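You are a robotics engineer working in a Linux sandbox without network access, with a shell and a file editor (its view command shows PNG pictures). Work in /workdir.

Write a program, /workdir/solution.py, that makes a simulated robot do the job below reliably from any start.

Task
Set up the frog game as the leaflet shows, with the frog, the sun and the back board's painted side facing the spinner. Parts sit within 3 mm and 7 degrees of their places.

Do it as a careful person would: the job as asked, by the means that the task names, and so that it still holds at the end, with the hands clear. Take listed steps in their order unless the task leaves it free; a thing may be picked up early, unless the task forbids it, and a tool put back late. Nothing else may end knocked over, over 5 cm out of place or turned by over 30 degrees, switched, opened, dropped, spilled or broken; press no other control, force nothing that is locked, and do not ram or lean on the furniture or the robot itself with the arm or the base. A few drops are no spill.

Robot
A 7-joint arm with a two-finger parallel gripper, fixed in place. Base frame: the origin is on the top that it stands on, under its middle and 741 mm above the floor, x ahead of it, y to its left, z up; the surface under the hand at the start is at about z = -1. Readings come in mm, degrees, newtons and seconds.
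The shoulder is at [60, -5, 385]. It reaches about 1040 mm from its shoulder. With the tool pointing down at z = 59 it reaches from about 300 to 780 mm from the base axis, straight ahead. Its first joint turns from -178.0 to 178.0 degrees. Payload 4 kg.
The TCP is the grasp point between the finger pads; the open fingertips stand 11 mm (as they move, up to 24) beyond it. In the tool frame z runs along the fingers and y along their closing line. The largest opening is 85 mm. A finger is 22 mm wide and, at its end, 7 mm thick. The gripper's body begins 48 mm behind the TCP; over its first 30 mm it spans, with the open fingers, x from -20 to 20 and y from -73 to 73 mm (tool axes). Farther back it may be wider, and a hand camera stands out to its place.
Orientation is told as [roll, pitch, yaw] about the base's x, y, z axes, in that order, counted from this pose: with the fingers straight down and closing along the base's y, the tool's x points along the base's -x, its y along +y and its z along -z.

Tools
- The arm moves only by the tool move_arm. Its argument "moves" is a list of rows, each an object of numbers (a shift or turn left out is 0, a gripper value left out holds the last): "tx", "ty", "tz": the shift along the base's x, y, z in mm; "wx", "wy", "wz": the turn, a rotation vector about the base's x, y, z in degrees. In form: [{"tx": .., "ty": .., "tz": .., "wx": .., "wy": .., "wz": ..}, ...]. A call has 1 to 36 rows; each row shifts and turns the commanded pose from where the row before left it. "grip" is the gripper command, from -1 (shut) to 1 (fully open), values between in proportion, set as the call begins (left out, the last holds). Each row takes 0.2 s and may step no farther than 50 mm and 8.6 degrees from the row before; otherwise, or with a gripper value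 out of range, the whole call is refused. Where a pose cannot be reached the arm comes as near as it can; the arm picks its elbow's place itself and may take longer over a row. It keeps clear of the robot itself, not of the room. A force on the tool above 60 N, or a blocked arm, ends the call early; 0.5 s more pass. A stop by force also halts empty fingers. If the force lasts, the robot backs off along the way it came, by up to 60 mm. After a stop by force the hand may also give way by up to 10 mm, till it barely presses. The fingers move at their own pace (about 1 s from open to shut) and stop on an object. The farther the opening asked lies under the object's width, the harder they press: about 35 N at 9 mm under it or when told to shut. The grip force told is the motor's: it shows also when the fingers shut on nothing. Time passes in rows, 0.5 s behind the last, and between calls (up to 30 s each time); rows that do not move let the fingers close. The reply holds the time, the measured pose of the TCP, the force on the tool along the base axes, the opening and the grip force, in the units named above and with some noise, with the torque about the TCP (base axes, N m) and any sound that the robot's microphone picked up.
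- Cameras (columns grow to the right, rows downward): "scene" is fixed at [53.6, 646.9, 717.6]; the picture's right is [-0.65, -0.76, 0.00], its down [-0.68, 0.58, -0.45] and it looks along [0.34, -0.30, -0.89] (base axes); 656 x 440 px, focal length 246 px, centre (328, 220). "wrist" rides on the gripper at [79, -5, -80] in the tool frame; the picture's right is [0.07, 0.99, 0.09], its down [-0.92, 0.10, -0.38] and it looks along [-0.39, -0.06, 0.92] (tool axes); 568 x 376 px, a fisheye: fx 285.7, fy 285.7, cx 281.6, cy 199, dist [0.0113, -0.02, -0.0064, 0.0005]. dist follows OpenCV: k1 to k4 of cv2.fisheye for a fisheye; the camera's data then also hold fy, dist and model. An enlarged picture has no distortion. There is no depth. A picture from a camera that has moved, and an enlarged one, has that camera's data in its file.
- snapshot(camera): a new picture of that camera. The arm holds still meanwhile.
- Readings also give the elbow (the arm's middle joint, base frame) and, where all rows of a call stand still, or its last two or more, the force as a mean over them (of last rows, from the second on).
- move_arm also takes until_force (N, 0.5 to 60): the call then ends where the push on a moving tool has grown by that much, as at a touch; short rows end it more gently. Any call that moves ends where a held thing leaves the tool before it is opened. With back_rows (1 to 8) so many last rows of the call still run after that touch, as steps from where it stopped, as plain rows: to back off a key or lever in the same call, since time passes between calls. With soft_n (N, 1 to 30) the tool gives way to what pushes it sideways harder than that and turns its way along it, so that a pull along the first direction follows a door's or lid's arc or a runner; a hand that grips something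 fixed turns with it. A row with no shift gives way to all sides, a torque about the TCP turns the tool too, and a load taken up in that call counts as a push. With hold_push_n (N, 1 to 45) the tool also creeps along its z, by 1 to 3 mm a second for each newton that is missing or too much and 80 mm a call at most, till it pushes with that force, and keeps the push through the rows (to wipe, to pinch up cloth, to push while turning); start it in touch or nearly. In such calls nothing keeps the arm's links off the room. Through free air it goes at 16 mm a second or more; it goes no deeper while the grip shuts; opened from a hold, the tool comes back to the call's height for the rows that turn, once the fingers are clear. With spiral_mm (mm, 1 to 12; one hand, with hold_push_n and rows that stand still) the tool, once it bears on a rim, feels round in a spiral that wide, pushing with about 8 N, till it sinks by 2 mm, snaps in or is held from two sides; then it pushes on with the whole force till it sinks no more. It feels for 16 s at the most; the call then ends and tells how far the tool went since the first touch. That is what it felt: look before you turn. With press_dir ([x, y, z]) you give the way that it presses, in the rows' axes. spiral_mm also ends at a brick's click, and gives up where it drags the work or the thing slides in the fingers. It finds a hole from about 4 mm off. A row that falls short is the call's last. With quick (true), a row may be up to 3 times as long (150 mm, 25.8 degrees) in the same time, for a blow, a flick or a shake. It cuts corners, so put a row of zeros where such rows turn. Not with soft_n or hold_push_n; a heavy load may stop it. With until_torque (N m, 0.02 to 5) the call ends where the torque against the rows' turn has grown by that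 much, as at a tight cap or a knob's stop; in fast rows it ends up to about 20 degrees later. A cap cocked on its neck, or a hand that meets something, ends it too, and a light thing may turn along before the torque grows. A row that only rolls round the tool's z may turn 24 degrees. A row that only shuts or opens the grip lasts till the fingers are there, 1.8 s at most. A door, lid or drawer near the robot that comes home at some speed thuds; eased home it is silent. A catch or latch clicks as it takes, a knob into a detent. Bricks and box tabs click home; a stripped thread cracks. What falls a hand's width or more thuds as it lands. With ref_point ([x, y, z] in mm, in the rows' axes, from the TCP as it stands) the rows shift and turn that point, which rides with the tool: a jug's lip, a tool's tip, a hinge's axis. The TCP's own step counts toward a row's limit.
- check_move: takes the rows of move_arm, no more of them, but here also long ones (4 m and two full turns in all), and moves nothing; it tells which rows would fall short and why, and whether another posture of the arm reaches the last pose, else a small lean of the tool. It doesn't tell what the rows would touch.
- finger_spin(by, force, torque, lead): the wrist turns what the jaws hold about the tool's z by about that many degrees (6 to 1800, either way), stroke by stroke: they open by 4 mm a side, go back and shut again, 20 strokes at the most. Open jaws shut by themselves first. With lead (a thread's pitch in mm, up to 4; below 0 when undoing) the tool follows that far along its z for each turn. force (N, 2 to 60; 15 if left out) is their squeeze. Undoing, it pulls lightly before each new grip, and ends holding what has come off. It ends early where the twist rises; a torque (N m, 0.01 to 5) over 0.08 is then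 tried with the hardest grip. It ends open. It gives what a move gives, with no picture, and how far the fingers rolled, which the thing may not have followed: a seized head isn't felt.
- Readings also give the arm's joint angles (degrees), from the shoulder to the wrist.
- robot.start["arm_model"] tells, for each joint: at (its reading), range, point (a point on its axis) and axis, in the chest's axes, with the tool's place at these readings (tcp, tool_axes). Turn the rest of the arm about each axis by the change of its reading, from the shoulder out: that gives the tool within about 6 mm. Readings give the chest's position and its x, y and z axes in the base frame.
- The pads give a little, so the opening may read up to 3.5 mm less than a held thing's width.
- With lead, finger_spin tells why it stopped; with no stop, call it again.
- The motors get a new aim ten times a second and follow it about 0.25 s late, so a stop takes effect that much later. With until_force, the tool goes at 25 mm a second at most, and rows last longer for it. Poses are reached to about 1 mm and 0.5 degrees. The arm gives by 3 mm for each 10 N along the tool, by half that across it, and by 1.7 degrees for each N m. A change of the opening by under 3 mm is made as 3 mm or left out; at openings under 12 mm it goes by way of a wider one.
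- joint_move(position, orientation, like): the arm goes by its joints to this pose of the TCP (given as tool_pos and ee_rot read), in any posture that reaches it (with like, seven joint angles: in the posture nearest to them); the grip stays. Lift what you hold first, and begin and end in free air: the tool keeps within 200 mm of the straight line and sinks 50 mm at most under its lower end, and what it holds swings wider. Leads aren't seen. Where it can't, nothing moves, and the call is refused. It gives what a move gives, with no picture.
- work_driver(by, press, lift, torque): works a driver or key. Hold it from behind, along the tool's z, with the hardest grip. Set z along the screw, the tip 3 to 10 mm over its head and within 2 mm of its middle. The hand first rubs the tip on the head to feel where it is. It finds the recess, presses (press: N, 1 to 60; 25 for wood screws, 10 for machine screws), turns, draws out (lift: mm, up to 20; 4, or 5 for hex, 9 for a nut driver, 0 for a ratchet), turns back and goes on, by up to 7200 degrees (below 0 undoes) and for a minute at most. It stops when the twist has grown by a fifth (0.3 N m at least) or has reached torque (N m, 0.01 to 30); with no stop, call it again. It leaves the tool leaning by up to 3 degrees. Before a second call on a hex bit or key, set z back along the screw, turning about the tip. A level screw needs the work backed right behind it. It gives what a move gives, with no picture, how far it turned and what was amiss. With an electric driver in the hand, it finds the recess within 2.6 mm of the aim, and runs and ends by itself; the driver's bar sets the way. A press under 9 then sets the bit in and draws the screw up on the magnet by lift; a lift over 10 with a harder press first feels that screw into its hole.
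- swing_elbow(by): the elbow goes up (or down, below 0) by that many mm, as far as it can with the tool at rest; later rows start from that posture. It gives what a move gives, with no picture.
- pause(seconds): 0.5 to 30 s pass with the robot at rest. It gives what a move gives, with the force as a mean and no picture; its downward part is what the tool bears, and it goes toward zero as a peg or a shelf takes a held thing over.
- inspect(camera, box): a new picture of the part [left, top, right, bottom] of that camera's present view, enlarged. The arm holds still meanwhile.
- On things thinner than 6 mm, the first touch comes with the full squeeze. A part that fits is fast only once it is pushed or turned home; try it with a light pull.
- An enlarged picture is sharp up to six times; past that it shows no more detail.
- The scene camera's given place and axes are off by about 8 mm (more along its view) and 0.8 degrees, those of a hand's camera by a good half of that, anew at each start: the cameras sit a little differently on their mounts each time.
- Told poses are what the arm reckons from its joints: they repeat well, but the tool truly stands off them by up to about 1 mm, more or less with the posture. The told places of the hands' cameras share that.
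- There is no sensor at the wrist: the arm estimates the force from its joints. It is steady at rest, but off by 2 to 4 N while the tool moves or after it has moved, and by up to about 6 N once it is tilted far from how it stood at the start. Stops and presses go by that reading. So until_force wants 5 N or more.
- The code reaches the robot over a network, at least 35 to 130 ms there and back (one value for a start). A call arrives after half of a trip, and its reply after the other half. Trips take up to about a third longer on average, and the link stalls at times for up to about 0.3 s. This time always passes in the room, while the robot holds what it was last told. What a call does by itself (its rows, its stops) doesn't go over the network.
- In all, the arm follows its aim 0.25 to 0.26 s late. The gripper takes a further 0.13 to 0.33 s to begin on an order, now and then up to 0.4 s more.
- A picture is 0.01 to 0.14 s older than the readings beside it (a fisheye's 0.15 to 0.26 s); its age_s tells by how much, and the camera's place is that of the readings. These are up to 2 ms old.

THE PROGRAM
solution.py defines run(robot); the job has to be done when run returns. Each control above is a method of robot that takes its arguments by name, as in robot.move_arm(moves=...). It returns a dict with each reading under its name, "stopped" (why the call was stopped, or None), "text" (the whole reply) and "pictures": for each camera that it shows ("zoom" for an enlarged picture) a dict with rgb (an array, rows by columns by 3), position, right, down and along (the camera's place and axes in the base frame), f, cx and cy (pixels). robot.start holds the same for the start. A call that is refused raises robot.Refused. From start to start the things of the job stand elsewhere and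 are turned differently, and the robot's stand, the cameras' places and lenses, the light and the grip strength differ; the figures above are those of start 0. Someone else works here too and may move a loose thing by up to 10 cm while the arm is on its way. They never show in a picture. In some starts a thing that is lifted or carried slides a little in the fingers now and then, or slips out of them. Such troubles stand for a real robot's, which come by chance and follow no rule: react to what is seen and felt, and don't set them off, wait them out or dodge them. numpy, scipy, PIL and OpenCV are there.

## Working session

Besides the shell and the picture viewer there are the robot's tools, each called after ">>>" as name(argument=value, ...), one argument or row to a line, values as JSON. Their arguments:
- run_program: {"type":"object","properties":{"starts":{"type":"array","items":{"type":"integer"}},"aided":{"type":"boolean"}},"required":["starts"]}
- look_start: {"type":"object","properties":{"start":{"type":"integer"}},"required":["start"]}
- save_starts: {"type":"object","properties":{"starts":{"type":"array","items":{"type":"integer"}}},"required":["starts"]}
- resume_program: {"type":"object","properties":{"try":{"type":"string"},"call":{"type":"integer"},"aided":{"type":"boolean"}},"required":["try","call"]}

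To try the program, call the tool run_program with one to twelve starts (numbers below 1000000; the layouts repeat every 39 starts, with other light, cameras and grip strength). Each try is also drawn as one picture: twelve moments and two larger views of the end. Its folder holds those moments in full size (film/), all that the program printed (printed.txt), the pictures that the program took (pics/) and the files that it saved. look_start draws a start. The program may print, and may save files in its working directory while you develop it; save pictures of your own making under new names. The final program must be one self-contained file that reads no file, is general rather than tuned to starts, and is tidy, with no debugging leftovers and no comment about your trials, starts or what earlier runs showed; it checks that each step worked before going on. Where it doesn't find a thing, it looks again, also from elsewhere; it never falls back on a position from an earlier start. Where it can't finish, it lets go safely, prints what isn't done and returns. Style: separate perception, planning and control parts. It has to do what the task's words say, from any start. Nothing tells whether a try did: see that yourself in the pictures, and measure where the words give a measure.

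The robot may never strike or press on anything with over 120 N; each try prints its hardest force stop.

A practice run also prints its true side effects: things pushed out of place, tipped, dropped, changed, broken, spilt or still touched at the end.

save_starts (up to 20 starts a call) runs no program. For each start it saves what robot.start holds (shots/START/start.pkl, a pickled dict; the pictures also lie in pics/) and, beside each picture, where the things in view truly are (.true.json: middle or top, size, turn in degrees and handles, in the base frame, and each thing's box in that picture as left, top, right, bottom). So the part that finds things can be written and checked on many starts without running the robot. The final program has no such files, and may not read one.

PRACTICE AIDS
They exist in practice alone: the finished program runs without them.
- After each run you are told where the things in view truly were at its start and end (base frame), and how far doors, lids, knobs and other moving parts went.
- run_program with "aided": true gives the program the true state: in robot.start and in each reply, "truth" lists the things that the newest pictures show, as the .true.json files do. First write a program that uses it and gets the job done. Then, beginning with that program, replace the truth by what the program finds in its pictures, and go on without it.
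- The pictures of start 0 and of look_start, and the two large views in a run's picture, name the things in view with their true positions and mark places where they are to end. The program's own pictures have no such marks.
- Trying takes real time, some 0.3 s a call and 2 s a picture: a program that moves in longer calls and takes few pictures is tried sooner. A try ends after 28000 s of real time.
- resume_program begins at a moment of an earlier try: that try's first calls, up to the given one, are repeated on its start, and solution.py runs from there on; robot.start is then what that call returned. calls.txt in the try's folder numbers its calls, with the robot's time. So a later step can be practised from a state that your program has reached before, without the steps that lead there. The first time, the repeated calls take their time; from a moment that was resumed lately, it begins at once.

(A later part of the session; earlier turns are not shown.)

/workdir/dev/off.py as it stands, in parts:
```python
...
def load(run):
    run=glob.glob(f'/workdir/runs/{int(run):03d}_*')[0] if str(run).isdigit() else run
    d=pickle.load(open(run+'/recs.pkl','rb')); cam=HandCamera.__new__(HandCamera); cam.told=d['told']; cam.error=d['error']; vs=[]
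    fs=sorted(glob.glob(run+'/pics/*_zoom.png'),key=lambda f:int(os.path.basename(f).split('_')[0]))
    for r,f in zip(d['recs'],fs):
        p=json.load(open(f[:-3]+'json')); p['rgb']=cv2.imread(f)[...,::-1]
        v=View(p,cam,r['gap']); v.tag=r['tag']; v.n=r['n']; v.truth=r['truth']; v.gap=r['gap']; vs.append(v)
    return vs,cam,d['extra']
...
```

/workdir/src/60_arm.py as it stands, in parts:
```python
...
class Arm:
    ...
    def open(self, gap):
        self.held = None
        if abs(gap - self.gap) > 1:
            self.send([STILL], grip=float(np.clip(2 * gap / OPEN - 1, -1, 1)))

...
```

```bash
cd /workdir && cat src/65_scout* src/70_job*
```

```text
# ======================================================================================
# Control: looking around
# ======================================================================================

# Views of the deck that tell the camera's mounting: spin, bearing and slant of sight, distance.
CALIBRATION_VIEWS = [(-130, 0, 0, 400), (-65, 90, 25, 250), (0, 0, 20, 420),
                     (0, 180, 28, 260), (65, -90, 25, 380), (130, 0, 0, 240)]


def ball(centre, radius):
    return ellipsoid(centre, (radius,) * 3)


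class Scout:
    """Takes the hand camera to where it sees things, and keeps the scene up to date."""

    def __init__(self, arm, scene):
        self.arm, self.scene = arm, scene

    def look_from(self, tools, points):
        """A picture of the points from the first of the tool poses that the arm can get to."""
        arm, things = self.arm, self.scene.things()
        for tool in tools:
            way = route(arm.tool, tool, arm.load(), things)
            if arm.can_follow(way):
                arm.follow(way)
                if abs(arm.joints[2]) > 25 and not arm.held and clearance(*arm.hand(), things, 70) >= 70:
                    arm.unwind(tool)
                return arm.picture(points)
        raise StepFailed("the arm cannot get to a place to look from")

    def look_at(self, target, radius, distance, sight, **options):
        tools = (viewpoint(self.arm.tool, self.arm.camera.mount, target, radius, distance * farther,
                           unit(sight - steeper * UP), self.scene.things(), **options)
                 for farther, steeper in ((1.0, 0), (1.0, 1), (1.25, 4)))
        return self.look_from(tools, ball(target, radius))

    def explore(self):
        """Finds the deck, the camera's mounting, the leaflet, the trays and the parts."""
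        arm, scene = self.arm, self.scene
        arm.open(OPEN)
        for bearing in (25, -10, 60, 25, -60, 110):
            arm.relax(bearing)
            with contextlib.suppress(StepFailed):
                self.measure_deck(arm.picture(ball(arm.tool[:3, 3] * [0.9, 0.9, 0], 400)))
                self.find_leaflet()
                sweeps = {side: self.sweep(tray.middle) for side, tray in scene.trays.items()}
                arm.camera.strangeness = strangeness_table(sweeps[1] + sweeps[-1])
                for side, views in sweeps.items():
                    self.find_tray(scene.trays[side], views)
                return
        raise StepFailed("the game is nowhere to be seen")

    def measure_deck(self, overview):
        """Looks at the deck that an overview shows from all round, and so calibrates the camera."""
        scene = self.scene
        sighting = sight_deck(overview, self.arm.tool[:3, 3] * [1, 1, 0] + UP * 50, 600)
        if sighting is None:
            raise StepFailed("the deck is not in sight")
        scene.unseen.pose = sighting.pose
        middle = sighting.pose[:3, 3]
        sightings = []
        for spin, side, slant, distance in CALIBRATION_VIEWS:
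            sight = slanted(heading(middle - SHOULDER) + side, slant)
            view = self.look_at(middle, 150, distance, sight, spin=spin, slack=False)
            sightings.append(sight_deck(view, middle, 320))
        sightings = [sighting for sighting in sightings if sighting]
        if len(sightings) < len(CALIBRATION_VIEWS) - 1:
            raise StepFailed("the deck shows in too few views")
        error, pose, scale, fit = calibrate(sightings)
        if fit.support < 0.92:
            raise StepFailed("the views of the deck do not agree")
        self.arm.camera.error = self.arm.camera.error @ error
        scene.furnish(pose, scale)

    def find_leaflet(self):
        scene = self.scene
        views = [self.look_at(apply(scene.ground, [25, 200, 120]), 330, 480,
                              slanted(heading(scene.ground[:3, 1]) + side, 35), spin=0) for side in (20, -20)]
        scene.leaflet.pose = spot_outline(views, LEAFLET_FACE, scene.ground @ shift(25, 150), [scene.deck])
        scene.unseen.pose = None

    def find_deck(self):
        """Brings the deck's pose up to date, from where the hand is if that will do."""
        arm, scene = self.arm, self.scene
        for side in (None, 0, 120, 240):
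            guess = scene.deck.pose
            if side is None:
                view = arm.picture(apply(guess, RIMS * scene.scale * 1.08))
            else:
                view = self.look_at(guess[:3, 3], 270, 380, slanted(side, side / 16))
                guess = spot_deck(view, guess[:3, 3], 360, [scene.scale])[0]
            blockers = scene.blockers(scene.deck) + arm.carried()
            pose, fit = fit_deck([view], guess, scene.scale, blockers)
            if fit.support > 0.75 and fit.coverage > 0.25:
                scene.move_deck(pose)
                return
        raise StepFailed("the deck is no longer to be seen")

    def find_tray(self, tray, views, wanted=None):
        """Brings a tray's pose, and the parts on it, up to date."""
        scene = self.scene
        self.take_stock(views, tray.middle, wanted)
        tray.pose = spot_outline(views, TRAY_TOP * scene.scale, tray.pose, scene.blockers())

    def sweep(self, middle):
        """Three views of the area around a point."""
        outward = heading(middle - SHOULDER)
        return [self.look_at(middle, 185, 350, slanted(outward + side, slant), spin=0)
                for side, slant in ((70, 26), (0, 0), (-70, 26))]

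    def take_stock(self, views, middle, wanted=None):
        """Forgets the parts that have left an area, and finds the unknown ones in it.

        Only the wanted part is sought lying as well as standing.
        """
        scene = self.scene
        for part in scene.parts:
            if part.pose is not None and part not in scene.filled.values():
                fit = fit_part(part, views, part.pose, scene.blockers(part), 1.0, (2, 1))[1]
                if fit.coverage > 1.2 and fit.support < 0.45:
                    part.lose()
        floor = np.r_[middle[:2], scene.ground[2, 3]]
        for part, upright in [(part, True) for part in scene.parts] + [(wanted, False)]:
            if part is None or part.pose is not None:
                continue
            blockers = scene.blockers()
            others = [thing for thing in blockers if not thing.bulky]
            for spot in paint_spots(views, part, floor - [230, 230, -6], floor + [230, 230, 160], blockers):
                quality, pose = locate(part, views, spot, blockers, upright)
                if quality > LIKELY and clearance(part.shape, pose, others) > -2.5:
                    part.pose = pose
                    break

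    def study(self, part, views=()):
        """Looks at a part from several sides to tell its exact pose; loses it if it is gone."""
        arm, scene, views = self.arm, self.scene, list(views)
        blockers = scene.blockers(part)
        while len(views) < 5:
            tools = fresh_viewpoint(arm.tool, arm.camera.mount, part, views, scene.things())
            views.append(self.look_from(tools, part.surroundings))
            if len(views) < 2:
                continue
            quality, pose = relocate(part, views, blockers)
            if quality < 0.3 or (quality < 0.5 and len(views) > 2):
                break
            votes = front_votes(part, views, pose, blockers) if part.kind.marks else 1.0
            strayed = np.linalg.norm(apply(pose, part.shape.middle) - part.middle) > 15
            part.pose = pose if votes > 0 else pose @ turn(z=180)
            if quality > (SURE if len(views) < 4 else LIKELY) and abs(votes) > 0.35 and not strayed:
                return
        part.lose()

    def find(self, part, views=()):
        """Makes sure of a part's pose; looks near its last place, then all round, if it is gone."""
        scene = self.scene
        if part.pose is not None:
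            self.study(part, views)
        if part.pose is not None:
            return
        self.find_deck()
        start = scene.deck.middle if part.last_seen is None else part.last_seen
        tray = scene.tray_under(start)
        for area in [tray] * (tray is not None) + scene.areas_around(start):
            if area is tray:
                self.find_tray(tray, self.sweep(tray.middle), part)
            else:
                self.take_stock(self.sweep(area), area, part)
            if part.pose is not None:
                self.study(part)
            if part.pose is not None:
                return
        raise PartLost(f"the {part.kind.name} is nowhere to be seen")

    def review(self):
        """Checks that the parts which were seated still sit, and frees the seats of any others."""
        scene = self.scene
        self.find_deck()
        views = self.sweep(apply(scene.deck.pose, [0, 10, 25])) if scene.filled else []
        for seat, part in list(scene.filled.items()):
            pose, fit = settle_part(part, views, part.pose, scene.blockers(part))
            if quality_of(fit) < SURE or not scene.sits(pose, seat):
                self.study(part)
                if not scene.sits(part.pose, seat):
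                    del scene.filled[seat]


# ======================================================================================
# Control: handling the parts
# ======================================================================================

class Fitter:
    """Picks parts up and puts them in their seats."""

    def __init__(self, arm, scene, scout):
        self.arm, self.scene, self.scout = arm, scene, scout
        self.failed_grasps = []

    def carry_way(self, start, part, grasp, goal):
        """The way from a tool pose to above a goal of the held part, clear of all loose things."""
        scene = self.scene
        floor = cruising_height((start @ grasp.hold)[:3, 3], goal[:3, 3], scene.loose_things(part))
        ends = [raised(tool, max(0.0, floor - apply(tool @ grasp.hold, part.shape.corners)[:, 2].min()))
                for tool in (start, grasp.tool(goal))]
        ends = [from_polar(to_polar(tool)) for tool in ends]
        load = [(hand_shape(round(grasp.width)), np.eye(4)), (part.shape, grasp.hold)]
        return ends[:1] + route(*ends, load, scene.things(part))

    def choose(self, part, plans):
        """The first plan that the arm itself finds it can follow."""
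        arm = self.arm
        for plan in itertools.islice(plans, 25):
            tool = plan.grasp.tool(part.pose)
            way = route(arm.tool, tool @ shift(z=-STANDOFF), [(hand_shape(plan.opening), np.eye(4))],
                        self.scene.things())
            if arm.can_follow(way, [tool], self.carry_way(tool, part, plan.grasp, plan.goal),
                              [plan.grasp.tool(plan.goal)]):
                return plan
        return None

    def pick(self, part, plan):
        """Takes a part and lifts it out of its socket."""
        arm, scene, grasp = self.arm, self.scene, plan.grasp
        tool = grasp.tool(part.pose)
        standoff = tool @ shift(z=-STANDOFF)
        arm.open(plan.opening)
        arm.follow(route(arm.tool, standoff, arm.load(), scene.things()))
        pose, fit = fit_part(part, [arm.picture(part.surroundings)], part.pose, scene.blockers(part), 1.0)
        if fit.coverage > 0.2 and (fit.support < 0.4 or difference(pose, part.pose)[0] > 5):
            raise StepFailed("it has moved")
        self.failed_grasps.append(grasp)
        if arm.feel(tool, 10):
            if difference(arm.tool, tool)[0] > 3.5:
                arm.follow([standoff])
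                raise StepFailed("the hand met something on its way in")
            arm.follow([arm.tool @ shift(z=fingertip(plan.opening) - fingertip(grasp.width) - 1)])
        else:
            arm.trim(tool)
        before = arm.tool
        arm.shut()
        if not -4.5 < arm.gap - grasp.width < 6:
            arm.open(plan.opening)
            arm.follow([standoff])
            raise StepFailed("the fingers did not close on it")
        arm.held, arm.grasp = part, squared(grasp, inverse(before) @ part.pose, scene.scale)
        part.lose()
        if arm.feel(raised(arm.tool, 20), 30):
            raise StepFailed("it does not come free")

    def check_hold(self):
        """Looks how the part sits in the fingers, since it may have slid."""
        arm = self.arm
        part, grasp = arm.held, arm.grasp
        view = arm.picture(arm.carried()[0].corners + box(both(9), both(9), both(9))[:, None])
        hold, support = fit_held(part, view, grasp.hold, grasp.point, grasp.grip.rounded)
        if support > 0.45:
            grasp.hold = hold

    def carry(self, goals):
        """Carries the held part to above the first of the goals that the hand can bring it to."""
        arm = self.arm
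        for goal in goals:
            tool = arm.grasp.tool(goal)
            if clearance(arm.hand()[0], tool, self.scene.things()) > -1.5:
                way = self.carry_way(arm.tool, arm.held, arm.grasp, goal)
                if arm.can_follow(way, [tool]):
                    arm.follow(way, 30)
                    return goal
        raise StepFailed("it cannot be brought there as it is held")

    def lower(self, goal, force):
        """Lowers the held part towards a pose till it meets a force."""
        arm = self.arm
        home = arm.grasp.tool(goal)
        above = raised(home, PEG * self.scene.scale + 5)
        arm.follow([raised(home, arm.tool[2, 3] - home[2, 3]), above], 20)
        arm.trim(above)
        arm.feel(raised(home, -5), force, 3)

    def press_home(self, goal):
        """Sets the held part into its seat from just above it; tells whether it went in."""
        arm = self.arm
        home = arm.grasp.tool(goal)
        self.lower(goal, arm.held.kind.push)
        if arm.tool[2, 3] > home[2, 3] + 3:
            arm.search_hole(arm.held.kind.push)
        if arm.tool[2, 3] > home[2, 3] + 3:
            arm.follow([raised(arm.tool, 15)], 8)
            return False
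        if arm.held.kind is SPINNER:
            arm.trim(home)
        return True

    def insert(self, seat, goal):
        """Carries the held part to its seat, at best in the planned pose, and presses it home."""
        arm, scene = self.arm, self.scene
        for _ in range(6):
            place = inverse(scene.deck.pose) @ self.carry([goal] + scene.seat_poses(seat))
            self.scout.find_deck()
            self.check_hold()
            goal = scene.deck.pose @ place
            if np.hypot(*(arm.grasp.tool(goal) - arm.tool)[:2, 3]) < 25 and self.press_home(goal):
                return
        raise StepFailed("it does not go into its seat")

    def release(self):
        """Lets go of the part and draws back; gives a view of it."""
        arm, part = self.arm, self.arm.held
        pose = arm.tool @ arm.grasp.hold
        cost, opening = access(part, pose, arm.grasp, self.scene.things())
        arm.open(opening if cost < np.inf else arm.gap + 7)
        part.pose = pose
        arm.follow([arm.tool @ shift(z=-STANDOFF)], 15)
        return arm.picture(part.surroundings)

    def set_aside(self):
        """Sets the held part down as it is held, on a free spot if one is in reach, and lets go."""
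        arm, scene = self.arm, self.scene
        held = arm.carried()[0]
        rest = shift(*-held.middle[:2], -held.corners[:, 2].min()) @ held.pose
        with contextlib.suppress(StepFailed):
            self.carry(sorted(free_poses(arm.held, rest, scene.free_spots(), scene.things()),
                              key=lambda pose: difference(pose, held.pose)[1]))
        if arm.held:
            arm.feel(raised(arm.tool, scene.ground[2, 3] - arm.tool[2, 3]), 8)
            self.release()

    def advance(self, part, seat):
        """Brings a part to its seat, or first to where it can be taken better; gives a view of it."""
        scene = self.scene
        goals, things = scene.seat_poses(seat), scene.things(part)
        plan = self.choose(part, transfers(part, [part.pose], goals, things, self.failed_grasps))
        if plan:
            self.pick(part, plan)
            self.insert(seat, plan.goal)
            return self.release()
        plan = self.choose(part, detours(part, goals, scene.free_spots(), things, self.failed_grasps))
        if plan:
            self.pick(part, plan)
            self.carry([plan.goal])
            self.check_hold()
            self.lower(plan.goal, 7)
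            return self.release()
        raise StepFailed("the hand cannot take it as it lies")


# ======================================================================================
# The job
# ======================================================================================

class Job:
    """Fills the seats in the leaflet's order, each checked by sight before the next."""

    def __init__(self, robot):
        self.arm, self.scene = Arm(robot), Scene()
        self.scout = Scout(self.arm, self.scene)
        self.fitter = Fitter(self.arm, self.scene, self.scout)

    def empty_seats(self):
        return [seat for seat in SEATS if seat not in self.scene.filled]

    def part_for(self, seat):
        """A free part of the seat's kind: one that has been dropped, else the nearest."""
        def rank(part):
            if part.pose is None:
                return np.inf if part.last_seen is None else 0
            return self.scene.miss(part.pose, seat)[0]

        seated = self.scene.filled.values()
        return min((part for part in self.scene.parts if part.kind is seat.kind and part not in seated), key=rank)

    def fill(self, seat):
        part, views = self.part_for(seat), []
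        for _ in range(5):
            self.scout.find(part, views)
            if self.scene.sits(part.pose, seat):
                self.scene.filled[seat] = part
                self.fitter.failed_grasps.clear()
                return
            views = [self.fitter.advance(part, seat)]
        raise StepFailed("it does not come to sit in its place")

    def recover(self):
        """Frees the hand and the joints after a trouble, and looks whether it has undone anything."""
        if self.arm.held:
            self.fitter.set_aside()
        self.arm.relax(heading(self.scene.deck.middle - SHOULDER))
        self.scout.review()

    def work(self):
        self.scout.explore()
        troubles, shaken = collections.Counter(), False
        while shaken or self.empty_seats():
            try:
                if shaken:
                    self.recover()
                    shaken = False
                for seat in self.empty_seats():
                    self.fill(seat)
                self.scout.review()
            except StepFailed as trouble:
                seat = (self.empty_seats() or SEATS[-1:])[0]
                troubles[seat] += 1
                if isinstance(trouble, PartLost) or troubles[seat] > 7:
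                    raise
                print(f"{seat.name}: {trouble}; trying again.")
                shaken = True

    def withdraw(self):
        """Lets go of anything held and takes the hand clear."""
        if self.arm.held:
            with contextlib.suppress(StepFailed):
                self.fitter.set_aside()
        self.arm.rise(300)


def run(robot):
    job = Job(robot)
    for stage in (job.work, job.withdraw):
        try:
            stage()
        except (StepFailed, robot.Refused) as trouble:
            print(f"Stopped: {trouble}.")
    missing = ", ".join(seat.name for seat in job.empty_seats())
    print(f"Not in place: {missing}." if missing else "The frog game is set up.")
```

```bash
cd /workdir && cat build.sh dev/ed.py dev/hooks.py dev/off.py dev/sum.sh dev/pic.py dev/held.py; ls; ls runs 2>/dev/null | tail -20
```

```text
#!/bin/sh
# ./build.sh -> logging build; ./build.sh clean -> final build
cd /workdir; if [ "$1" = clean ]; then cat src/*.py > solution.py; else cat src/*.py dev/hooks.py $1 > solution.py; fi; python3 -c "import solution" && wc -l solution.py; rm -rf log.txt __pycache__
def sub(p,*pairs):
    import glob
    p=glob.glob('/workdir/src/'+p+'*')[0] if p[:2].isdigit() else p
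    s=open(p).read()
    for a,b in pairs:
        assert a in s,(p,a); s=s.replace(a,b)
    open(p,'w').write(s)
def cut(p,start,end,new):
    import glob
    p=glob.glob('/workdir/src/'+p+'*')[0] if p[:2].isdigit() else p
    s=open(p).read(); a=s.index(start); b=s.index(end,a+1) if end else len(s)
    open(p,'w').write(s[:a]+new+s[b:])

# ---- development hooks ----
import pickle, time as _time
LOG=open('log.txt','w'); RECS=[]; TRUTH={}; TAG=['']
np.set_printoptions(suppress=True,precision=2,linewidth=200)
def log(*a): print(*a,file=LOG,flush=True)
class Spy:
    def __init__(s,r): s._r=r; s.start=r.start; s.Refused=r.Refused; s.n=0; s.t=0; s.truth=r.start.get('truth')
    def __getattr__(s,name):
        def call(**kw):
            s.n+=1
            try: L=getattr(s._r,name)(**kw)
            except s._r.Refused as e: log(f'  #{s.n} REFUSED',name,e); raise
            if L.get('truth'): s.truth=L['truth']
            k={a:(len(b) if a=='moves' else b) for a,b in kw.items() if a not in('position','orientation','like')}
            if 'tool_pos' in L:
                s.t=L['time']
                ex=[l[:110] for l in L['text'].split('\n') if l.split(':')[0] not in('time','tool_pos','ee_rot','ft_force','torque','finger_gap','grasp_force','joint angles','elbow','chest position','chest axes','mean force',"joints allow a turn about the tool's z of")]
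                log(f'  #{s.n}',L['time'],name[:5],k,L['tool_pos'],L['ee_rot'],'F',L['ft_force'],'gap',L['finger_gap'],L['grasp_force'],'J',np.round(L['joint angles']).astype(int),ex or '')
            elif name=='check_move' and 'would fall short' in L: log(f'  #{s.n} check',L['text'][:300])
            return L
        return call
_picture=Arm.picture
def picture(self,points):
    v=_picture(self,points); v.n=self.robot.n
    RECS.append(dict(n=v.n,tag=TAG[0],focal=v.focal,centre=v.centre,tool=v.tool,gap=self.gap,truth=self.robot.truth))
    log(f'  #{v.n} picture {TAG[0]} f={v.focal:.0f}')
    return v
Arm.picture=picture
KN={'spinner post':'post','brass frog':'frog','painted back board':'back board','sun face':'sun'}
def six(P): return np.r_[P[:3,3],rotvec(P)].round(1)
def near_truth(rb,part,P):
    c=apply(P,(part.shape.corners.min(0)+part.shape.corners.max(0))/2); T=[t for t in (rb.truth or []) if KN.get(t['name'],t['name'])==part.kind.name]
    s=f'{part.kind.name} c={c.round(1)} yaw={heading(P[:3,0]):.1f} tilt={tilt_of(P):.1f}'
    if T: t=min(T,key=lambda t:np.linalg.norm(c-t['centre'])); s+=f" | err {(c-t['centre']).round(1)} yaw {t['yaw']} tilt {t['tilt']}"
    return s
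RB=[None]; TRUTH['calls']=[]
def wrapm(cls,name,post=None,tag=None):
    f=getattr(cls,name)
    def g(self,*a,**k):
        old=TAG[0]; TAG[0]=name+(' '+tag(self,*a) if tag else ''); log(f'> {TAG[0]} #{RB[0].n} t={RB[0].t}')
        try: r=f(self,*a,**k)
        except StepFailed as e: log(f'! {name} failed #{RB[0].n}: {e}'); raise
        finally: TAG[0]=old
        if post: log('=',name,post(self,r,*a))
        return r
    setattr(cls,name,g)
def wrapf(name,post):
    f=globals()[name]
    def g(*a,**k):
        t=_time.process_time(); r=f(*a,**k); log('=',name,f'{_time.process_time()-t:.1f}s',post(r,*a)); return r
    globals()[name]=g
def dump(sc): return dict(scale=sc.scale,deck=sc.deck.pose,leaflet=sc.leaflet.pose,trays={k:t.pose for k,t in sc.trays.items()},parts=[p.pose for p in sc.parts],filled={s.name:sc.parts.index(p) for s,p in sc.filled.items()})
def keep(kind,**k): TRUTH['calls'].append(dict(kind=kind,n=RB[0].n,scene=dump(JOB[0].scene),**k)); return ''
JOB=[None]; _ji=Job.__init__
def ji(s,r): _ji(s,r); JOB[0]=s
Job.__init__=ji
wrapf('calibrate',lambda r,*a:f'{six(r[0])} deck {six(r[1])} s={r[2]:.4f} sup={r[3].support:.3f} n={len(a[0])} '+str([(t['centre'],t['size'][0]/260) for t in RB[0].truth or [] if 'deck' in t['name']]))
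wrapf('fit_deck',lambda r,*a:f'{r[1].values.round(1)} sup={r[1].support:.2f} cov={r[1].coverage:.2f}')
wrapf('relocate',lambda r,p,V,b:keep('relocate',part=JOB[0].scene.parts.index(p),views=[v.n for v in V],pose=r[1],q=r[0])+f'q={r[0]:.2f} '+near_truth(RB[0],p,r[1]))
wrapf('locate',lambda r,p,V,spot,b,up:f'{p.kind.name} {spot.round()} up={up} q={r[0]:.2f}')
wrapf('front_votes',lambda r,*a:round(r,2))
wrapf('fit_held',lambda r,p,v,h,pt,rd:keep('held',part=JOB[0].scene.parts.index(p),views=[v.n],guess=h,point=pt,rounded=rd,pose=r[0])+f'{p.kind.name} {six(shift(*-pt)@r[0]@inverse(h)@shift(*pt))} sup={r[1]:.2f} '+near_truth(RB[0],p,v.tool@r[0]))
wrapm(Scout,'measure_deck'); wrapm(Scout,'find_leaflet'); wrapm(Scout,'find_deck'); wrapm(Scout,'sweep')
wrapm(Scout,'take_stock',lambda s,r,V,m,*a:keep('stock',views=[v.n for v in V],middle=m)+str([p.kind.name for p in s.scene.parts if p.pose is None]))
wrapm(Scout,'study',tag=lambda s,p,*a:p.kind.name)
wrapm(Fitter,'choose',lambda s,r,p,*a:keep('choose',part=s.scene.parts.index(p))+(f'cost {r.cost:.1f} {r.grasp.grip.point} {r.grasp.grip.axis} gcost {r.grasp.cost} open {r.opening} pick {to_polar(r.grasp.tool(p.pose)).round()} put {to_polar(r.grasp.tool(r.goal)).round()}' if r else 'NONE'))
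wrapm(Fitter,'pick',lambda s,r,*a:f'gap {s.arm.gap} width {s.arm.grasp.width:.1f}'); wrapm(Fitter,'check_hold')
wrapm(Fitter,'insert'); wrapm(Fitter,'release'); wrapm(Fitter,'set_aside'); wrapm(Scout,'review',lambda s,r:[x.name for x in s.scene.filled]); wrapm(Scout,'find_tray')
for _n in('lower','press_home'): wrapm(Fitter,_n,lambda s,r,goal,*a:f'{r} {six(inverse(goal)@s.arm.tool@s.arm.grasp.hold)}')
_trim=Arm.trim
def trim(s,goal):
    e=(goal-s.tool)[:3,3]; n=s.robot.n; _trim(s,goal); log('  trim',e.round(1),'->',(goal-s.tool)[:3,3].round(1),s.robot.n-n)
Arm.trim=trim
wrapm(Job,'fill',lambda s,r,seat:f'{seat.name} miss {np.round(s.scene.miss(s.scene.filled[seat].pose,seat),1)}',tag=lambda s,seat:seat.name)
_run=run
def run(robot):
    import traceback
    RB[0]=Spy(robot)
    try: _run(RB[0])
    except Exception: log(traceback.format_exc()); print('CRASH',traceback.format_exc()[-300:])
    pickle.dump(dict(recs=RECS,told=JOB[0].arm.camera.told,error=JOB[0].arm.camera.error,extra=TRUTH),open('recs.pkl','wb'))
    log('END',RB[0].t,'cpu',_time.process_time())
# offline loader: from off import *
import glob,pickle,json,os,sys,time
for _f in sorted(glob.glob('/workdir/src/*.py')): exec(compile(open(_f).read(),_f,'exec'))
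np.set_printoptions(suppress=True,precision=2,linewidth=200)
def load(run):
    run=glob.glob(f'/workdir/runs/{int(run):03d}_*')[0] if str(run).isdigit() else run
    d=pickle.load(open(run+'/recs.pkl','rb')); cam=HandCamera.__new__(HandCamera); cam.told=d['told']; cam.error=d['error']; vs=[]
    fs=sorted(glob.glob(run+'/pics/*_zoom.png'),key=lambda f:int(os.path.basename(f).split('_')[0]))
    for r,f in zip(d['recs'],fs):
        p=json.load(open(f[:-3]+'json')); p['rgb']=cv2.imread(f)[...,::-1]
        v=View(p,cam,r['gap']); v.tag=r['tag']; v.n=r['n']; v.truth=r['truth']; v.gap=r['gap']; vs.append(v)
    return vs,cam,d['extra']
def sheet(ims,cols,sc=1,out='/workdir/dev/v.png'):
    H=max(i.shape[0] for i in ims); W=max(i.shape[1] for i in ims); o=np.zeros(((len(ims)+cols-1)//cols*H,cols*W,3),np.uint8)
    for k,i in enumerate(ims): o[k//cols*H:k//cols*H+i.shape[0],k%cols*W:k%cols*W+i.shape[1]]=i
    cv2.imwrite(out,cv2.resize(o,None,fx=sc,fy=sc,interpolation=cv2.INTER_AREA))
def img(v,text=None):
    i=np.ascontiguousarray(v.rgb[...,::-1].astype('u1')); cv2.putText(i,text or f'{v.n} {v.tag}',(5,24),0,.8,(0,255,255),2); return i
def dots(i,px,c=(0,0,255),r=2):
    for u in np.nan_to_num(np.clip(px,-1e4,1e4)): cv2.circle(i,(int(u[0]*16),int(u[1]*16)),int(r*16),c,-1,cv2.LINE_AA,4)
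    return i
SH={'spinner post':post_shape,'bridge':bridge_shape,'brass frog':frog_shape,'spinner':spinner_shape,'painted back board':back_board_shape,'sun face':sun_shape}
def true_pose(t,s):
    z={'spinner':t['centre'][2],'sun face':t['foot_top_z'][0]}.get(t['name'],t['foot_top_z'][0]+13*s)
    return shift(*t['centre'][:2],z)@turn(z=t['yaw'])
def cal_runs():
    for run,(e,D,s) in pickle.load(open('/workdir/dev/cal.pkl','rb')).items():
        vs,cam,ex=load(run); cam.error=e; cam.strangeness=strangeness_table([v for v in vs if v.tag=='tray'])
        seen={}
        for v in vs: seen.update({(t['name'],tuple(t['centre'])):t for t in v.truth})
        yield run,vs,D,s,list(seen.values())

from types import SimpleNamespace as NS
PAINT={'spinner post':'blue','bridge':'red','brass frog':'gold','spinner':'gold','painted back board':'brown','sun face':'gold'}
def overlay(v,part,P,count,i=None,blockers=(),r=1.3):
    i=img(v) if i is None else i; pose=inverse(v.pose)@P
    pts,n=outline(part.shape,v,pose,count); rays=apply(pose,pts); return dots(i,v.pixels(rays)[v.shows(rays,blockers)],(0,255,0),r)
KIND={'spinner post':POST,'bridge':BRIDGE,'brass frog':FROG,'spinner':SPINNER,'painted back board':BACK_BOARD,'sun face':SUN}
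def mk(kind,s,pose=None): return Part(kind.make(s),pose,kind=kind)
def layout(n):
    o={}
    for f in glob.glob(f'/workdir/shots/{n}/**/*.true.json',recursive=True):
        d=json.load(open(f)); d=d if isinstance(d,list) else d.get('things',d)
        for t in d: o[(t['name'],tuple(t['centre']))]=t
    T=list(o.values()); by=lambda n:[t for t in T if t['name']==n]
    d=by('frog game deck')[0]; s=d['size'][0]/260; sc=Scene(); sc.furnish(shift(*d['centre'][:2],d['foot_top_z'][0]+55*s)@turn(z=d['yaw']),s); z=sc.ground[2,3]
    for t in by('frog game leaflet'): sc.leaflet.pose=shift(*t['centre'][:2],z)@turn(z=t['yaw'])@shift(y=-97)
    for side,nm in((-1,'frog board'),(1,'spinner board')):
        for t in by(nm): sc.trays[side].pose=shift(*t['centre'][:2],z)@turn(z=t['yaw'])
    for t in T:
        if t['name'] in KIND:
            p=[p for p in sc.parts if p.kind is KIND[t['name']] and p.pose is None][0]; p.pose=true_pose(t,s)
            if t['foot_top_z'][0]>z+1: p.pose[2,3]=z+16*s+(13.6*s if p.kind is SPINNER else 0)
    return sc
def load2(run):
    vs,cam,ex=load('/workdir/runs/'+run); cam.strangeness=strangeness_table([v for v in vs if v.tag=='sweep'][:6]); return {v.n:v for v in vs},ex['calls']
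def scene_of(c):
    d=c['scene']; sc=Scene(); sc.furnish(d['deck'],d['scale']); sc.leaflet.pose=d['leaflet']
    for k,t in d['trays'].items(): sc.trays[k].pose=t
    for p,P in zip(sc.parts,d['parts']): p.pose=P
    sc.filled={s:sc.parts[d['filled'][s.name]] for s in SEATS if s.name in d['filled']}
    return sc
def six(P): return np.r_[P[:3,3],rotvec(P)].round(1)
#!/bin/sh
# short digest of the logs of a run batch: ./dev/sum.sh 015
cd /workdir; for d in runs/$1*; do echo "== $d $(grep '= calibrate' $d/log.txt | tail -1 | sed 's/.*s=\([0-9.]* sup=[0-9.]*\).*, \(......\).*/s=\1 true \2/') $(tail -1 $d/log.txt | cut -c1-22)"
python3 - $d <<'PY'
import sys,re
L=open(sys.argv[1]+'/log.txt').read().split('\n'); out=[]; seat=''; miss=[]; n=0
for l in L:
    m=re.match(r'  #(\d+)',l)
    if m: n=m[1]
    f=lambda s:[float(x) for x in re.search(r'\[(.*?)\]',s)[1].split()]
    if l.startswith('> fill'): seat=l[7:].split(' #')[0]
    if l.startswith('= fill'): miss.append(f(l)[0])
    if l.startswith('! ') and not l.startswith('! fill'): out.append(f'{seat}: {l[2:90]}')
    if l.startswith('! fill') and (not out or l[-15:] not in out[-1]): out.append(f'{seat}: {l[2:90]}')
    if l.startswith('= lower') and abs(f(l)[2])>2.5: out.append(f'{seat} #{n}: {l[2:]}')
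    if l.startswith('= press_home False'): out.append(f'{seat} #{n}: {l[2:]}')
    if l.startswith('= fit_held'):
        v=f(l); s=float(re.search(r'sup=([\d.]+)',l)[1])
        if max(map(abs,v))>2.2 or s<.8: out.append(f'{seat} #{n}: held {v} {s} '+l.split('|')[-1][:24])
    if l.startswith('= relocate') and float(re.search(r'q=([\d.]+)',l)[1])<.76: out.append(f'{seat} #{n}: {l[16:130]}')
    if 'REFUSED' in l or 'Traceback' in l: out.append(l[:90])
print('   miss',miss)
for o in out[:14]: print('   ',re.sub(' +',' ',o))
PY
done
# pictures by call number, with in-hand overlay if there is one: RUN:n:n
from off import *
ims=[]
for a in sys.argv[1:]:
    run,*ns=a.split(':'); vs,cam,ex=load('/workdir/runs/'+run); V={v.n:v for v in vs}
    for n in map(int,ns):
        n=max(k for k in V if k<=n); v=V[n]; i=img(v,f'{run[4:]} {n} {v.tag}')
        for c in ex['calls']:
            if c['kind']=='held' and c['views'][0]==n: p=scene_of(c).parts[c['part']]; overlay(v,p,v.tool@c['pose'],len(p.shape.pieces),i,r=1.1)
        ims.append(i)
sheet(ims,min(4,len(ims)),.65)
from off import *
ims=[]
for a in sys.argv[1:]:
    run,*ns=a.split(':'); V,C=load2(run); last={}
    for c in C:
        if c['kind']=='held' and (not ns or str(c['n']) in ns): last[c['n'] if ns else c['part']]=c
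    for c in last.values():
        v=V[c['views'][0]]; p=scene_of(c).parts[c['part']]; ims.append(overlay(v,p,v.tool@c['pose'],len(p.shape.pieces),r=1.1))
sheet(ims,4,.75)
build.sh
dev
pics
runs
shots
solution.py
src
start0
012_start21
012_start26
012_start30
013_start0
013_start11
013_start4
014_start0
014_start12
014_start13
014_start21
014_start4
014_start8
016_start130
016_start19
016_start22
016_start29
016_start36
016_start39
016_start403
016_start91
```

```bash
cd /workdir && ./dev/sum.sh 016 | cut -c1-170
```

```text
== runs/016_start130 s=0.9231 sup=0.953 true 0.9269 END 475.8 cpu 33.25424
   miss [0.5, 0.5, 0.6, 0.9, 0.8, 0.7, 1.7, 0.8]
    left bridge #224: held [-0.7, -0.2, -0.8, -0.0, 3.0, -0.0] 1.0 err [0. 0.5 1.2] yaw -
    left bridge #226: lower None [ 0.8 -0.5 3. -0.2 -0.4 0.1]
    left bridge #248: held [-1.2, -0.1, -2.5, -0.4, -0.8, 0.1] 0.88 err [-1.7 -0.4 3.3] ya
    left bridge #250: lower None [-0.4 -0.7 2.7 0. 0.3 0. ]
    sun #351: held [2.1, -0.3, 3.3, -0.4, -1.2, -0.0] 1.0 err [-0.2 1.1 1.2] ya
== runs/016_start19 s=1.0078 sup=0.993 true 1.0115 END 1040.4 cpu 93.7970
   miss [1.2, 1.0, 0.4, 0.5, 0.6, 1.0, 0.7, 0.9]
    left bridge #228: held [-0.2, 0.4, -0.6, -0.1, 2.3, 0.2] 1.0 err [-0.5 0.5 -0.1] ya
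    right bridge: insert failed #258: it slipped out of the fingers
    right bridge: pick failed #367: it has moved
    right bridge #409: q=0.00 bridge c=[374.1 275.2 0.6] yaw=175.3 tilt=89.4 | err [36.1 80.2 -0.4] yaw -178.0 tilt 90
     #427 REFUSED joint_move it found no way there; nothing moved
    right bridge: insert failed #472: it slipped out of the fingers
     #519 REFUSED joint_move it found no way there; nothing moved
    right bridge: pick failed #540: it slipped out of the fingers
== runs/016_start22 s=0.9724 sup=0.999 true 0.9730 END 444.7 cpu 31.92972
   miss [0.5, 0.4, 0.7, 0.9, 0.4, 0.5, 0.8, 0.6]
    left bridge #232: held [-1.0, -0.0, -1.2, -0.1, 2.7, 0.1] 1.0 err [0.2 0.7 1. ] yaw -
== runs/016_start29 s=0.9965 sup=0.913 true 25.0], END 154.9 cpu 18.28398
   miss []
    : measure_deck failed #30: the views of the deck do not agree
    : measure_deck failed #59: the views of the deck do not agree
    : measure_deck failed #63: the deck is not in sight
    : measure_deck failed #92: the views of the deck do not agree
    : measure_deck failed #96: the deck is not in sight
     #97 REFUSED joint_move it found no way there; nothing moved
    : measure_deck failed #99: the deck is not in sight
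== runs/016_start36 s=1.0450 sup=0.998 true 1.0461 END 448.2 cpu 33.64279
   miss [0.9, 0.8, 0.7, 1.0, 1.1, 0.5, 0.4, 0.2]
    right bridge #265: held [-1.0, -0.0, -1.3, 0.3, 2.4, -0.2] 1.0 err [0.6 0.3 1. ] yaw 4
== runs/016_start39 s=1.0593 sup=0.995 true 1.0615 END 683.1 cpu 42.93554
   miss [0.3, 0.5, 0.4, 1.2, 0.3, 0.5, 1.0, 0.8]
     #49 REFUSED joint_move it found no way there; nothing moved
    right post #156: held [1.7, 0.0, 2.3, -0.0, 4.4, 0.0] 0.43 err [ 4.7 0.5 17.1] ya
    right post #162: lower None [-0.3 0.2 19. -0.2 0.3 -0.2]
    right post #164: press_home False [ 5.5 1.4 30.6 -0.2 1. -0.1]
    right post #169: held [0.6, -0.1, 0.7, 0.0, 2.8, 0.0] 0.22 err [ 3.8 -0.6 17.2] ya
    right post: lower failed #170: a move ended 13 mm and 1 degrees short (out of reach)
    right post: press_home failed #170: a move ended 13 mm and 1 degrees short (out of reach)
    right post: insert failed #170: a move ended 13 mm and 1 degrees short (out of reach)
     #194 REFUSED joint_move it found no way there; nothing moved
    right bridge: pick failed #349: it slipped out of the fingers
     #366 REFUSED joint_move it found no way there; nothing moved
     #503 REFUSED joint_move it found no way there; nothing moved
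== runs/016_start403 s=0.9256 sup=0.994 true 0.9269 END 441.3 cpu 31.70666
   miss [1.1, 0.7, 0.5, 0.5, 0.4, 0.5, 0.9, 1.1]
    right post #160: held [-0.2, 0.0, 0.0, 0.0, 5.8, -0.0] 0.84 err [ 0.5 -0.6 -1. ] ya
== runs/016_start91 s=0.9291 sup=0.996 true 0.9269 END 473.7 cpu 38.81251
   miss [0.5, 0.3]
    right post: insert failed #154: it slipped out of the fingers
    right post: fill failed #196: the hand cannot take it as it lies
```

View /workdir/start0/pics/000_scene.png

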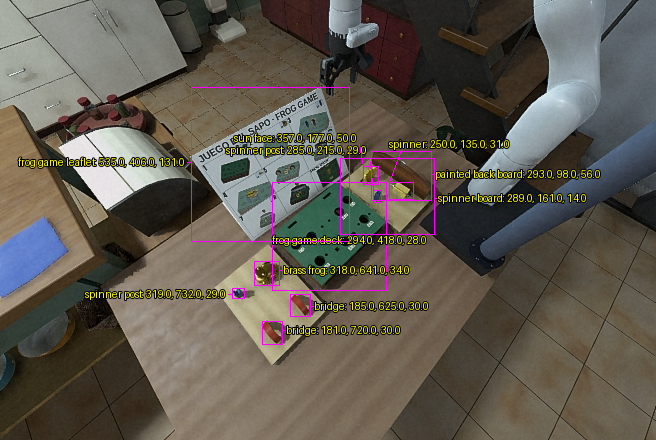

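```bash
cd /workdir && for r in 016_start19 016_start39 016_start91; do echo == $r; grep -n -B7 -E '^! (pick|insert) failed.*slipped' runs/$r/log.txt | cut -c1-250 | sed 's/ J \[[^]]*\]//'; grep '= choose' runs/$r/log.txt | cut -c1-150| tail -8; done
```

```text
== 016_start19
371-  #254 347.4 move_ {'moves': 1} [605.6, 347.4, 61.4] [-0.2, 0.0, 139.7] F [1.5, -0.1, -0.3] gap 29.5 0.0 
372-  trim [-0.8  0.3  0.4] -> [ 0.3  0.1 -0.6] 1
373-  #255 348.5 move_ {'moves': 1, 'grip': -1.0} [606.2, 348.0, 60.7] [-0.2, 0.0, 139.7] F [1.8, -0.7, -0.6] gap 15.8 23.7 
374-  #256 350.1 move_ {'moves': 5, 'until_force': 30} [605.8, 347.0, 81.0] [-0.2, 0.0, 139.7] F [1.1, -1.4, -1.6] gap 15.8 23.9 
375-= pick gap 15.8 width 16.1
376-> insert #256 t=350.1
377-  #258 352.4 move_ {'moves': 21} [576.0, 232.5, 176.1] [-0.6, -0.3, 119.0] F [-0.8, -0.3, 0.0] gap 0.0 19.4 ['stopped in row 9: the held thing left the tool; the commanded pose is now the measured one']
378:! insert failed #258: it slipped out of the fingers
--
655-  #468 633.5 move_ {'moves': 1} [302.5, 158.7, 11.9] [-0.5, 52.5, -92.9] F [-1.2, -1.9, 3.4] gap 69.8 0.0 
656-  trim [-0.5  0.2  0. ] -> [-0.4  0.   0.2] 1
657-  #469 635.4 move_ {'moves': 1, 'grip': -1.0} [302.6, 158.7, 13.1] [-0.2, 52.6, -92.8] F [-1.5, -1.3, 6.0] gap 57.6 23.9 
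658-  #470 636.8 move_ {'moves': 4, 'until_force': 30} [302.6, 158.4, 31.6] [-0.1, 52.6, -92.7] F [-1.8, -0.6, 2.7] gap 57.6 23.1 
659-= pick gap 57.6 width 57.4
660-> insert #470 t=636.8
661-  #472 639.6 move_ {'moves': 24} [322.4, 120.8, 134.4] [-34.4, 32.2, -132.8] F [-1.4, -0.2, 1.6] gap 8.6 0.8 ['heard: thud', 'stopped in row 10: the held thing left the tool; the commanded pose is now the measured 
662:! insert failed #472: it slipped out of the fingers
--
740-  #535 picture pick f=803
741-  #536 735.7 move_ {'moves': 10, 'until_force': 10} [332.4, 219.7, 15.2] [0.0, 0.1, -76.0] F [2.0, -0.3, 0.2] gap 69.8 0.1 
742-  #537 736.5 move_ {'moves': 1} [332.6, 219.8, 15.2] [0.0, 0.1, -76.0] F [1.4, -0.3, 0.3] gap 69.8 0.0 
743-  #538 737.2 move_ {'moves': 1} [331.6, 219.7, 15.0] [0.0, 0.1, -75.9] F [1.4, 0.3, 0.2] gap 69.8 0.1 
744-  trim [-0.7 -0.1 -0.5] -> [ 0.1 -0.1 -0.3] 2
745-  #539 739.0 move_ {'moves': 1, 'grip': -1.0} [331.8, 219.3, 14.6] [-0.4, 0.3, -75.9] F [1.6, -0.9, 0.6] gap 57.6 24.2 
746-  #540 740.5 move_ {'moves': 4, 'until_force': 30} [331.4, 219.4, 34.7] [-0.3, 0.3, -75.9] F [1.3, -0.5, -0.1] gap 41.8 0.7 ['stopped in row 4: the held thing left the tool; the commanded pose is now the measured o
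747:! pick failed #540: it slipped out of the fingers
= choose cost 2.5 (0, 0, 8) (1, 0, 0) gcost 1.0 open 70 pick [349.  39.  15.   0.  -0.  65.] put [411.  39.  15.   0.   0.  78.]
= choose NONE
= choose cost 2.6 (0, 0, 8) (1, 0, 0) gcost 1.5 open 70 pick [394.  50.  17. -12.   9.  53.] put [466.  47.  17. -10.  11.  40.]
= choose NONE
= choose cost 4.0 (0, 0, 8) (1, 0, 0) gcost 1.0 open 70 pick [ 406.   40.   14.   -0.    0. -132.] put [ 405.   39.   15.    0.    0. -132.]
= choose cost 14.1 (0, 0, 8) (1, 0, 0) gcost 2.0 open 70 pick [ 614.   58.   12.  -26.   46. -151.] put [510. -12.  72.  13.  35. -20.]
= choose cost 0.7 (0, 0, 60) (0, 1, 0) gcost 0.0 open 27 pick [298. -42.  81.  -1.   7.   4.] put [ 470.   -4.  121.    7.   -4. -118.]
= choose cost 0.4 (0, 0, 48) (0, 1, 0) gcost 0.0 open 21 pick [332. -23.  73.  -0.   0. -87.] put [491.   0. 189.   0.   0.  57.]
== 016_start39
502-  #344 476.0 move_ {'moves': 1} [179.1, 720.1, 68.9] [0.0, -7.5, 2.4] F [0.0, 0.7, -0.5] gap 29.7 0.2 
503-  #345 476.8 move_ {'moves': 1} [179.3, 720.2, 69.4] [0.0, -7.5, 2.4] F [0.1, 0.7, -0.5] gap 29.7 0.1 
504-  #346 477.6 move_ {'moves': 1} [179.2, 721.7, 69.1] [0.0, -7.5, 2.4] F [-0.6, 0.1, -0.4] gap 29.7 0.1 
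505-  #347 478.5 move_ {'moves': 1} [179.6, 720.9, 69.8] [0.0, -7.5, 2.4] F [-0.6, -0.4, -0.6] gap 29.7 0.0 
506-  trim [-1.   0.8  1.1] -> [-0.2 -0.2 -0.7] 4
507-  #348 480.1 move_ {'moves': 1, 'grip': -1.0} [179.4, 721.2, 68.8] [0.1, -7.5, 2.4] F [-0.8, 0.1, -0.2] gap 16.7 94.9 
508-  #349 481.5 move_ {'moves': 4, 'until_force': 30} [179.5, 721.0, 90.3] [0.1, -7.5, 2.4] F [0.2, 0.2, 1.0] gap 0.0 25.7 ['stopped in row 4: the held thing left the tool; the commanded pose is now the measured one']
509:! pick failed #349: it slipped out of the fingers
= choose NONE
= choose cost 2.3 (0, 0, 9.5) (1, 0, 0) gcost 0.5 open 63 pick [283.  51.  55. -11.  10.  46.] put [534.  97.  39. -15.   1.  86.]
= choose cost 0.6 (0, 0, 0) (0, 1, 0) gcost 0.5 open 42 pick [536.  88.  28.   0.  -0.   6.] put [447.  68. 103.   0.  -0.  26.]
= choose cost 0.2 (0, 0, 37) (0, 1, 0) gcost 0.0 open 30 pick [637.  79.  69.   0.  -0. 104.] put [538.  71. 111.   0.   0.  22.]
= choose cost 1.3 (0, 0, 37) (0, 1, 0) gcost 0.0 open 30 pick [723.  84.  69.  -7.  -1.  99.] put [407.  63. 111.  -4.   6.  30.]
= choose cost 1.5 (0, 0, 37) (0, 1, 0) gcost 0.0 open 30 pick [724.  84.  69.  -7.  -1. -81.] put [336.  56. 111.   5.  -6.  38.]
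= choose cost 0.8 (0, 0, 60) (0, 1, 0) gcost 0.0 open 28 pick [292.  20.  91.   2.   7. -17.] put [ 500.   50.  133.    5.   -5. -136.]
= choose cost 0.4 (0, 0, 48) (0, 1, 0) gcost 0.0 open 22 pick [ 346.   31.   83.    0.    0. -131.] put [532.  53. 204.   0.   0.  41.]
== 016_start91
210-  #150 200.8 move_ {'moves': 1} [730.1, 443.0, 48.7] [-0.1, 22.4, -126.2] F [0.6, 0.0, -1.8] gap 28.8 0.1 
211-  trim [-0.2 -0.5 -0.5] -> [0.  0.1 0.7] 3
212-  #151 202.5 move_ {'moves': 1, 'grip': -1.0} [730.4, 443.2, 49.1] [0.4, 22.5, -126.0] F [0.2, 0.3, -1.5] gap 14.8 86.1 
213-  #152 204.1 move_ {'moves': 5, 'until_force': 30} [729.9, 443.3, 69.6] [0.4, 22.5, -126.0] F [0.0, -0.8, -2.0] gap 14.8 85.5 
214-= pick gap 14.8 width 14.9
215-> insert #152 t=204.1
216-  #154 206.7 move_ {'moves': 19} [617.0, 331.0, 154.3] [-0.1, 22.6, -124.4] F [0.1, -0.7, -1.9] gap 0.0 56.9 ['heard: thud', 'stopped in row 10: the held thing left the tool; the commanded pose is now the measured 
217:! insert failed #154: it slipped out of the fingers
= choose NONE
= choose NONE
= choose NONE
= choose NONE
= choose NONE
= choose NONE
= choose NONE
= choose NONE
```

```bash
cd /workdir && for d in runs/01[3-6]*; do echo -n "$d: "; grep "'grip': -1.0" $d/log.txt | sed 's/.*gap \([0-9.]*\) \([0-9.]*\).*/\1:\2/' | tr '\n' ' ' | cut -c1-170; echo; done; python3 - <<'E'
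import pickle
d=pickle.load(open('/workdir/shots/39/start.pkl','rb'))
print(d.keys()); print(d['text'][:1500])
E
```

```text
runs/013_start0: 
runs/013_start11: 48.4:50.0 13.3:51.6 14.9:51.6 25.1:51.3 25.7:51.6 14.9:51.8 53.3:50.0 13.3:51.6 7.8:52.1 45.3:50.9 45.3:50.1 

runs/013_start4: 49.6:74.9 15.1:78.3 15.1:78.8 13.6:79.2 13.3:78.5 26.0:79.1 15.1:78.4 15.1:78.7 

runs/014_start0: 55.2:34.1 17.1:34.5 14.9:35.1 49.9:34.0 28.8:34.3 17.1:34.8 16.7:35.4 14.9:34.6 8.4:35.2 

runs/014_start12: 52.5:79.5 16.4:86.0 16.1:85.7 47.6:81.1 27.6:86.1 16.4:86.0 16.1:85.6 14.0:85.7 8.1:85.6 

runs/014_start13: 48.0:64.5 14.7:67.4 15.2:68.0 25.3:67.3 14.7:67.4 52.8:64.7 

runs/014_start21: 56.0:24.2 17.1:24.5 17.1:25.1 29.0:24.6 17.1:24.3 61.2:24.5 15.0:25.0 8.8:25.1 

runs/014_start4: 49.6:73.8 15.1:78.6 13.3:78.8 26.0:78.6 15.1:78.1 15.1:78.9 13.3:79.0 7.7:78.6 

runs/014_start8: 56.0:49.2 15.1:50.5 17.1:50.9 29.1:50.6 17.1:50.8 17.1:51.1 15.1:51.1 8.7:50.9 

runs/016_start130: 48.0:71.5 14.8:74.6 14.8:74.7 25.2:74.3 14.8:74.5 14.8:74.4 52.8:70.9 12.8:74.7 7.2:75.0 

runs/016_start19: 52.6:23.7 15.8:23.9 14.0:23.2 28.1:24.1 15.8:24.2 15.8:23.7 57.6:23.4 57.6:23.4 57.6:23.2 57.6:23.9 57.6:24.2 57.6:24.2 57.6:24.0 57.6:23.9 14.4:24.2 7.9:24.1 

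runs/016_start22: 50.4:61.6 13.7:64.7 15.5:65.0 26.5:64.7 15.5:64.7 55.6:62.0 13.7:64.1 7.6:64.1 

runs/016_start29: 
runs/016_start36: 54.4:23.8 16.9:24.4 16.9:24.2 28.4:23.3 16.9:23.7 16.9:24.0 14.8:24.3 8.3:23.7 

runs/016_start39: 55.2:87.6 16.7:95.1 14.7:94.9 14.7:94.9 49.9:89.0 28.8:94.9 16.7:94.5 16.7:94.9 16.7:95.0 14.7:95.2 8.4:94.5 

runs/016_start403: 48.0:46.2 14.9:48.0 15.2:48.2 25.1:47.8 14.9:48.1 52.7:45.8 12.7:47.9 7.8:47.7 

runs/016_start91: 48.0:81.9 13.2:86.0 14.8:86.1 

dict_keys(['stopped', 'text', 'time', 'tool_pos', 'ee_rot', 'ft_force', 'torque', 'finger_gap', 'grasp_force', 'joint angles', 'elbow', 'chest position', 'chest axes', 'pictures', 'arm_model'])
time: 0.0
tool_pos: [230.5, 492.1, 290.6]
ee_rot: [0.0, 0.0, 0.0]
ft_force: [-0.1, 0.0, 0.1]
torque: [0.0, -0.02, 0.0]
finger_gap: 85.1
grasp_force: 0.2
joint angles: [71.1, 34.1, 0.6, 81.0, -0.4, 65.0, 109.5]
elbow: [141.0, 221.0, 733.0]
chest position: [0.1, 0.1, 384.9]
chest axes: [[1.0, 0.0003, 0.0], [-0.0003, 1.0, 0.0], [0.0, 0.0, 1.0]]
```

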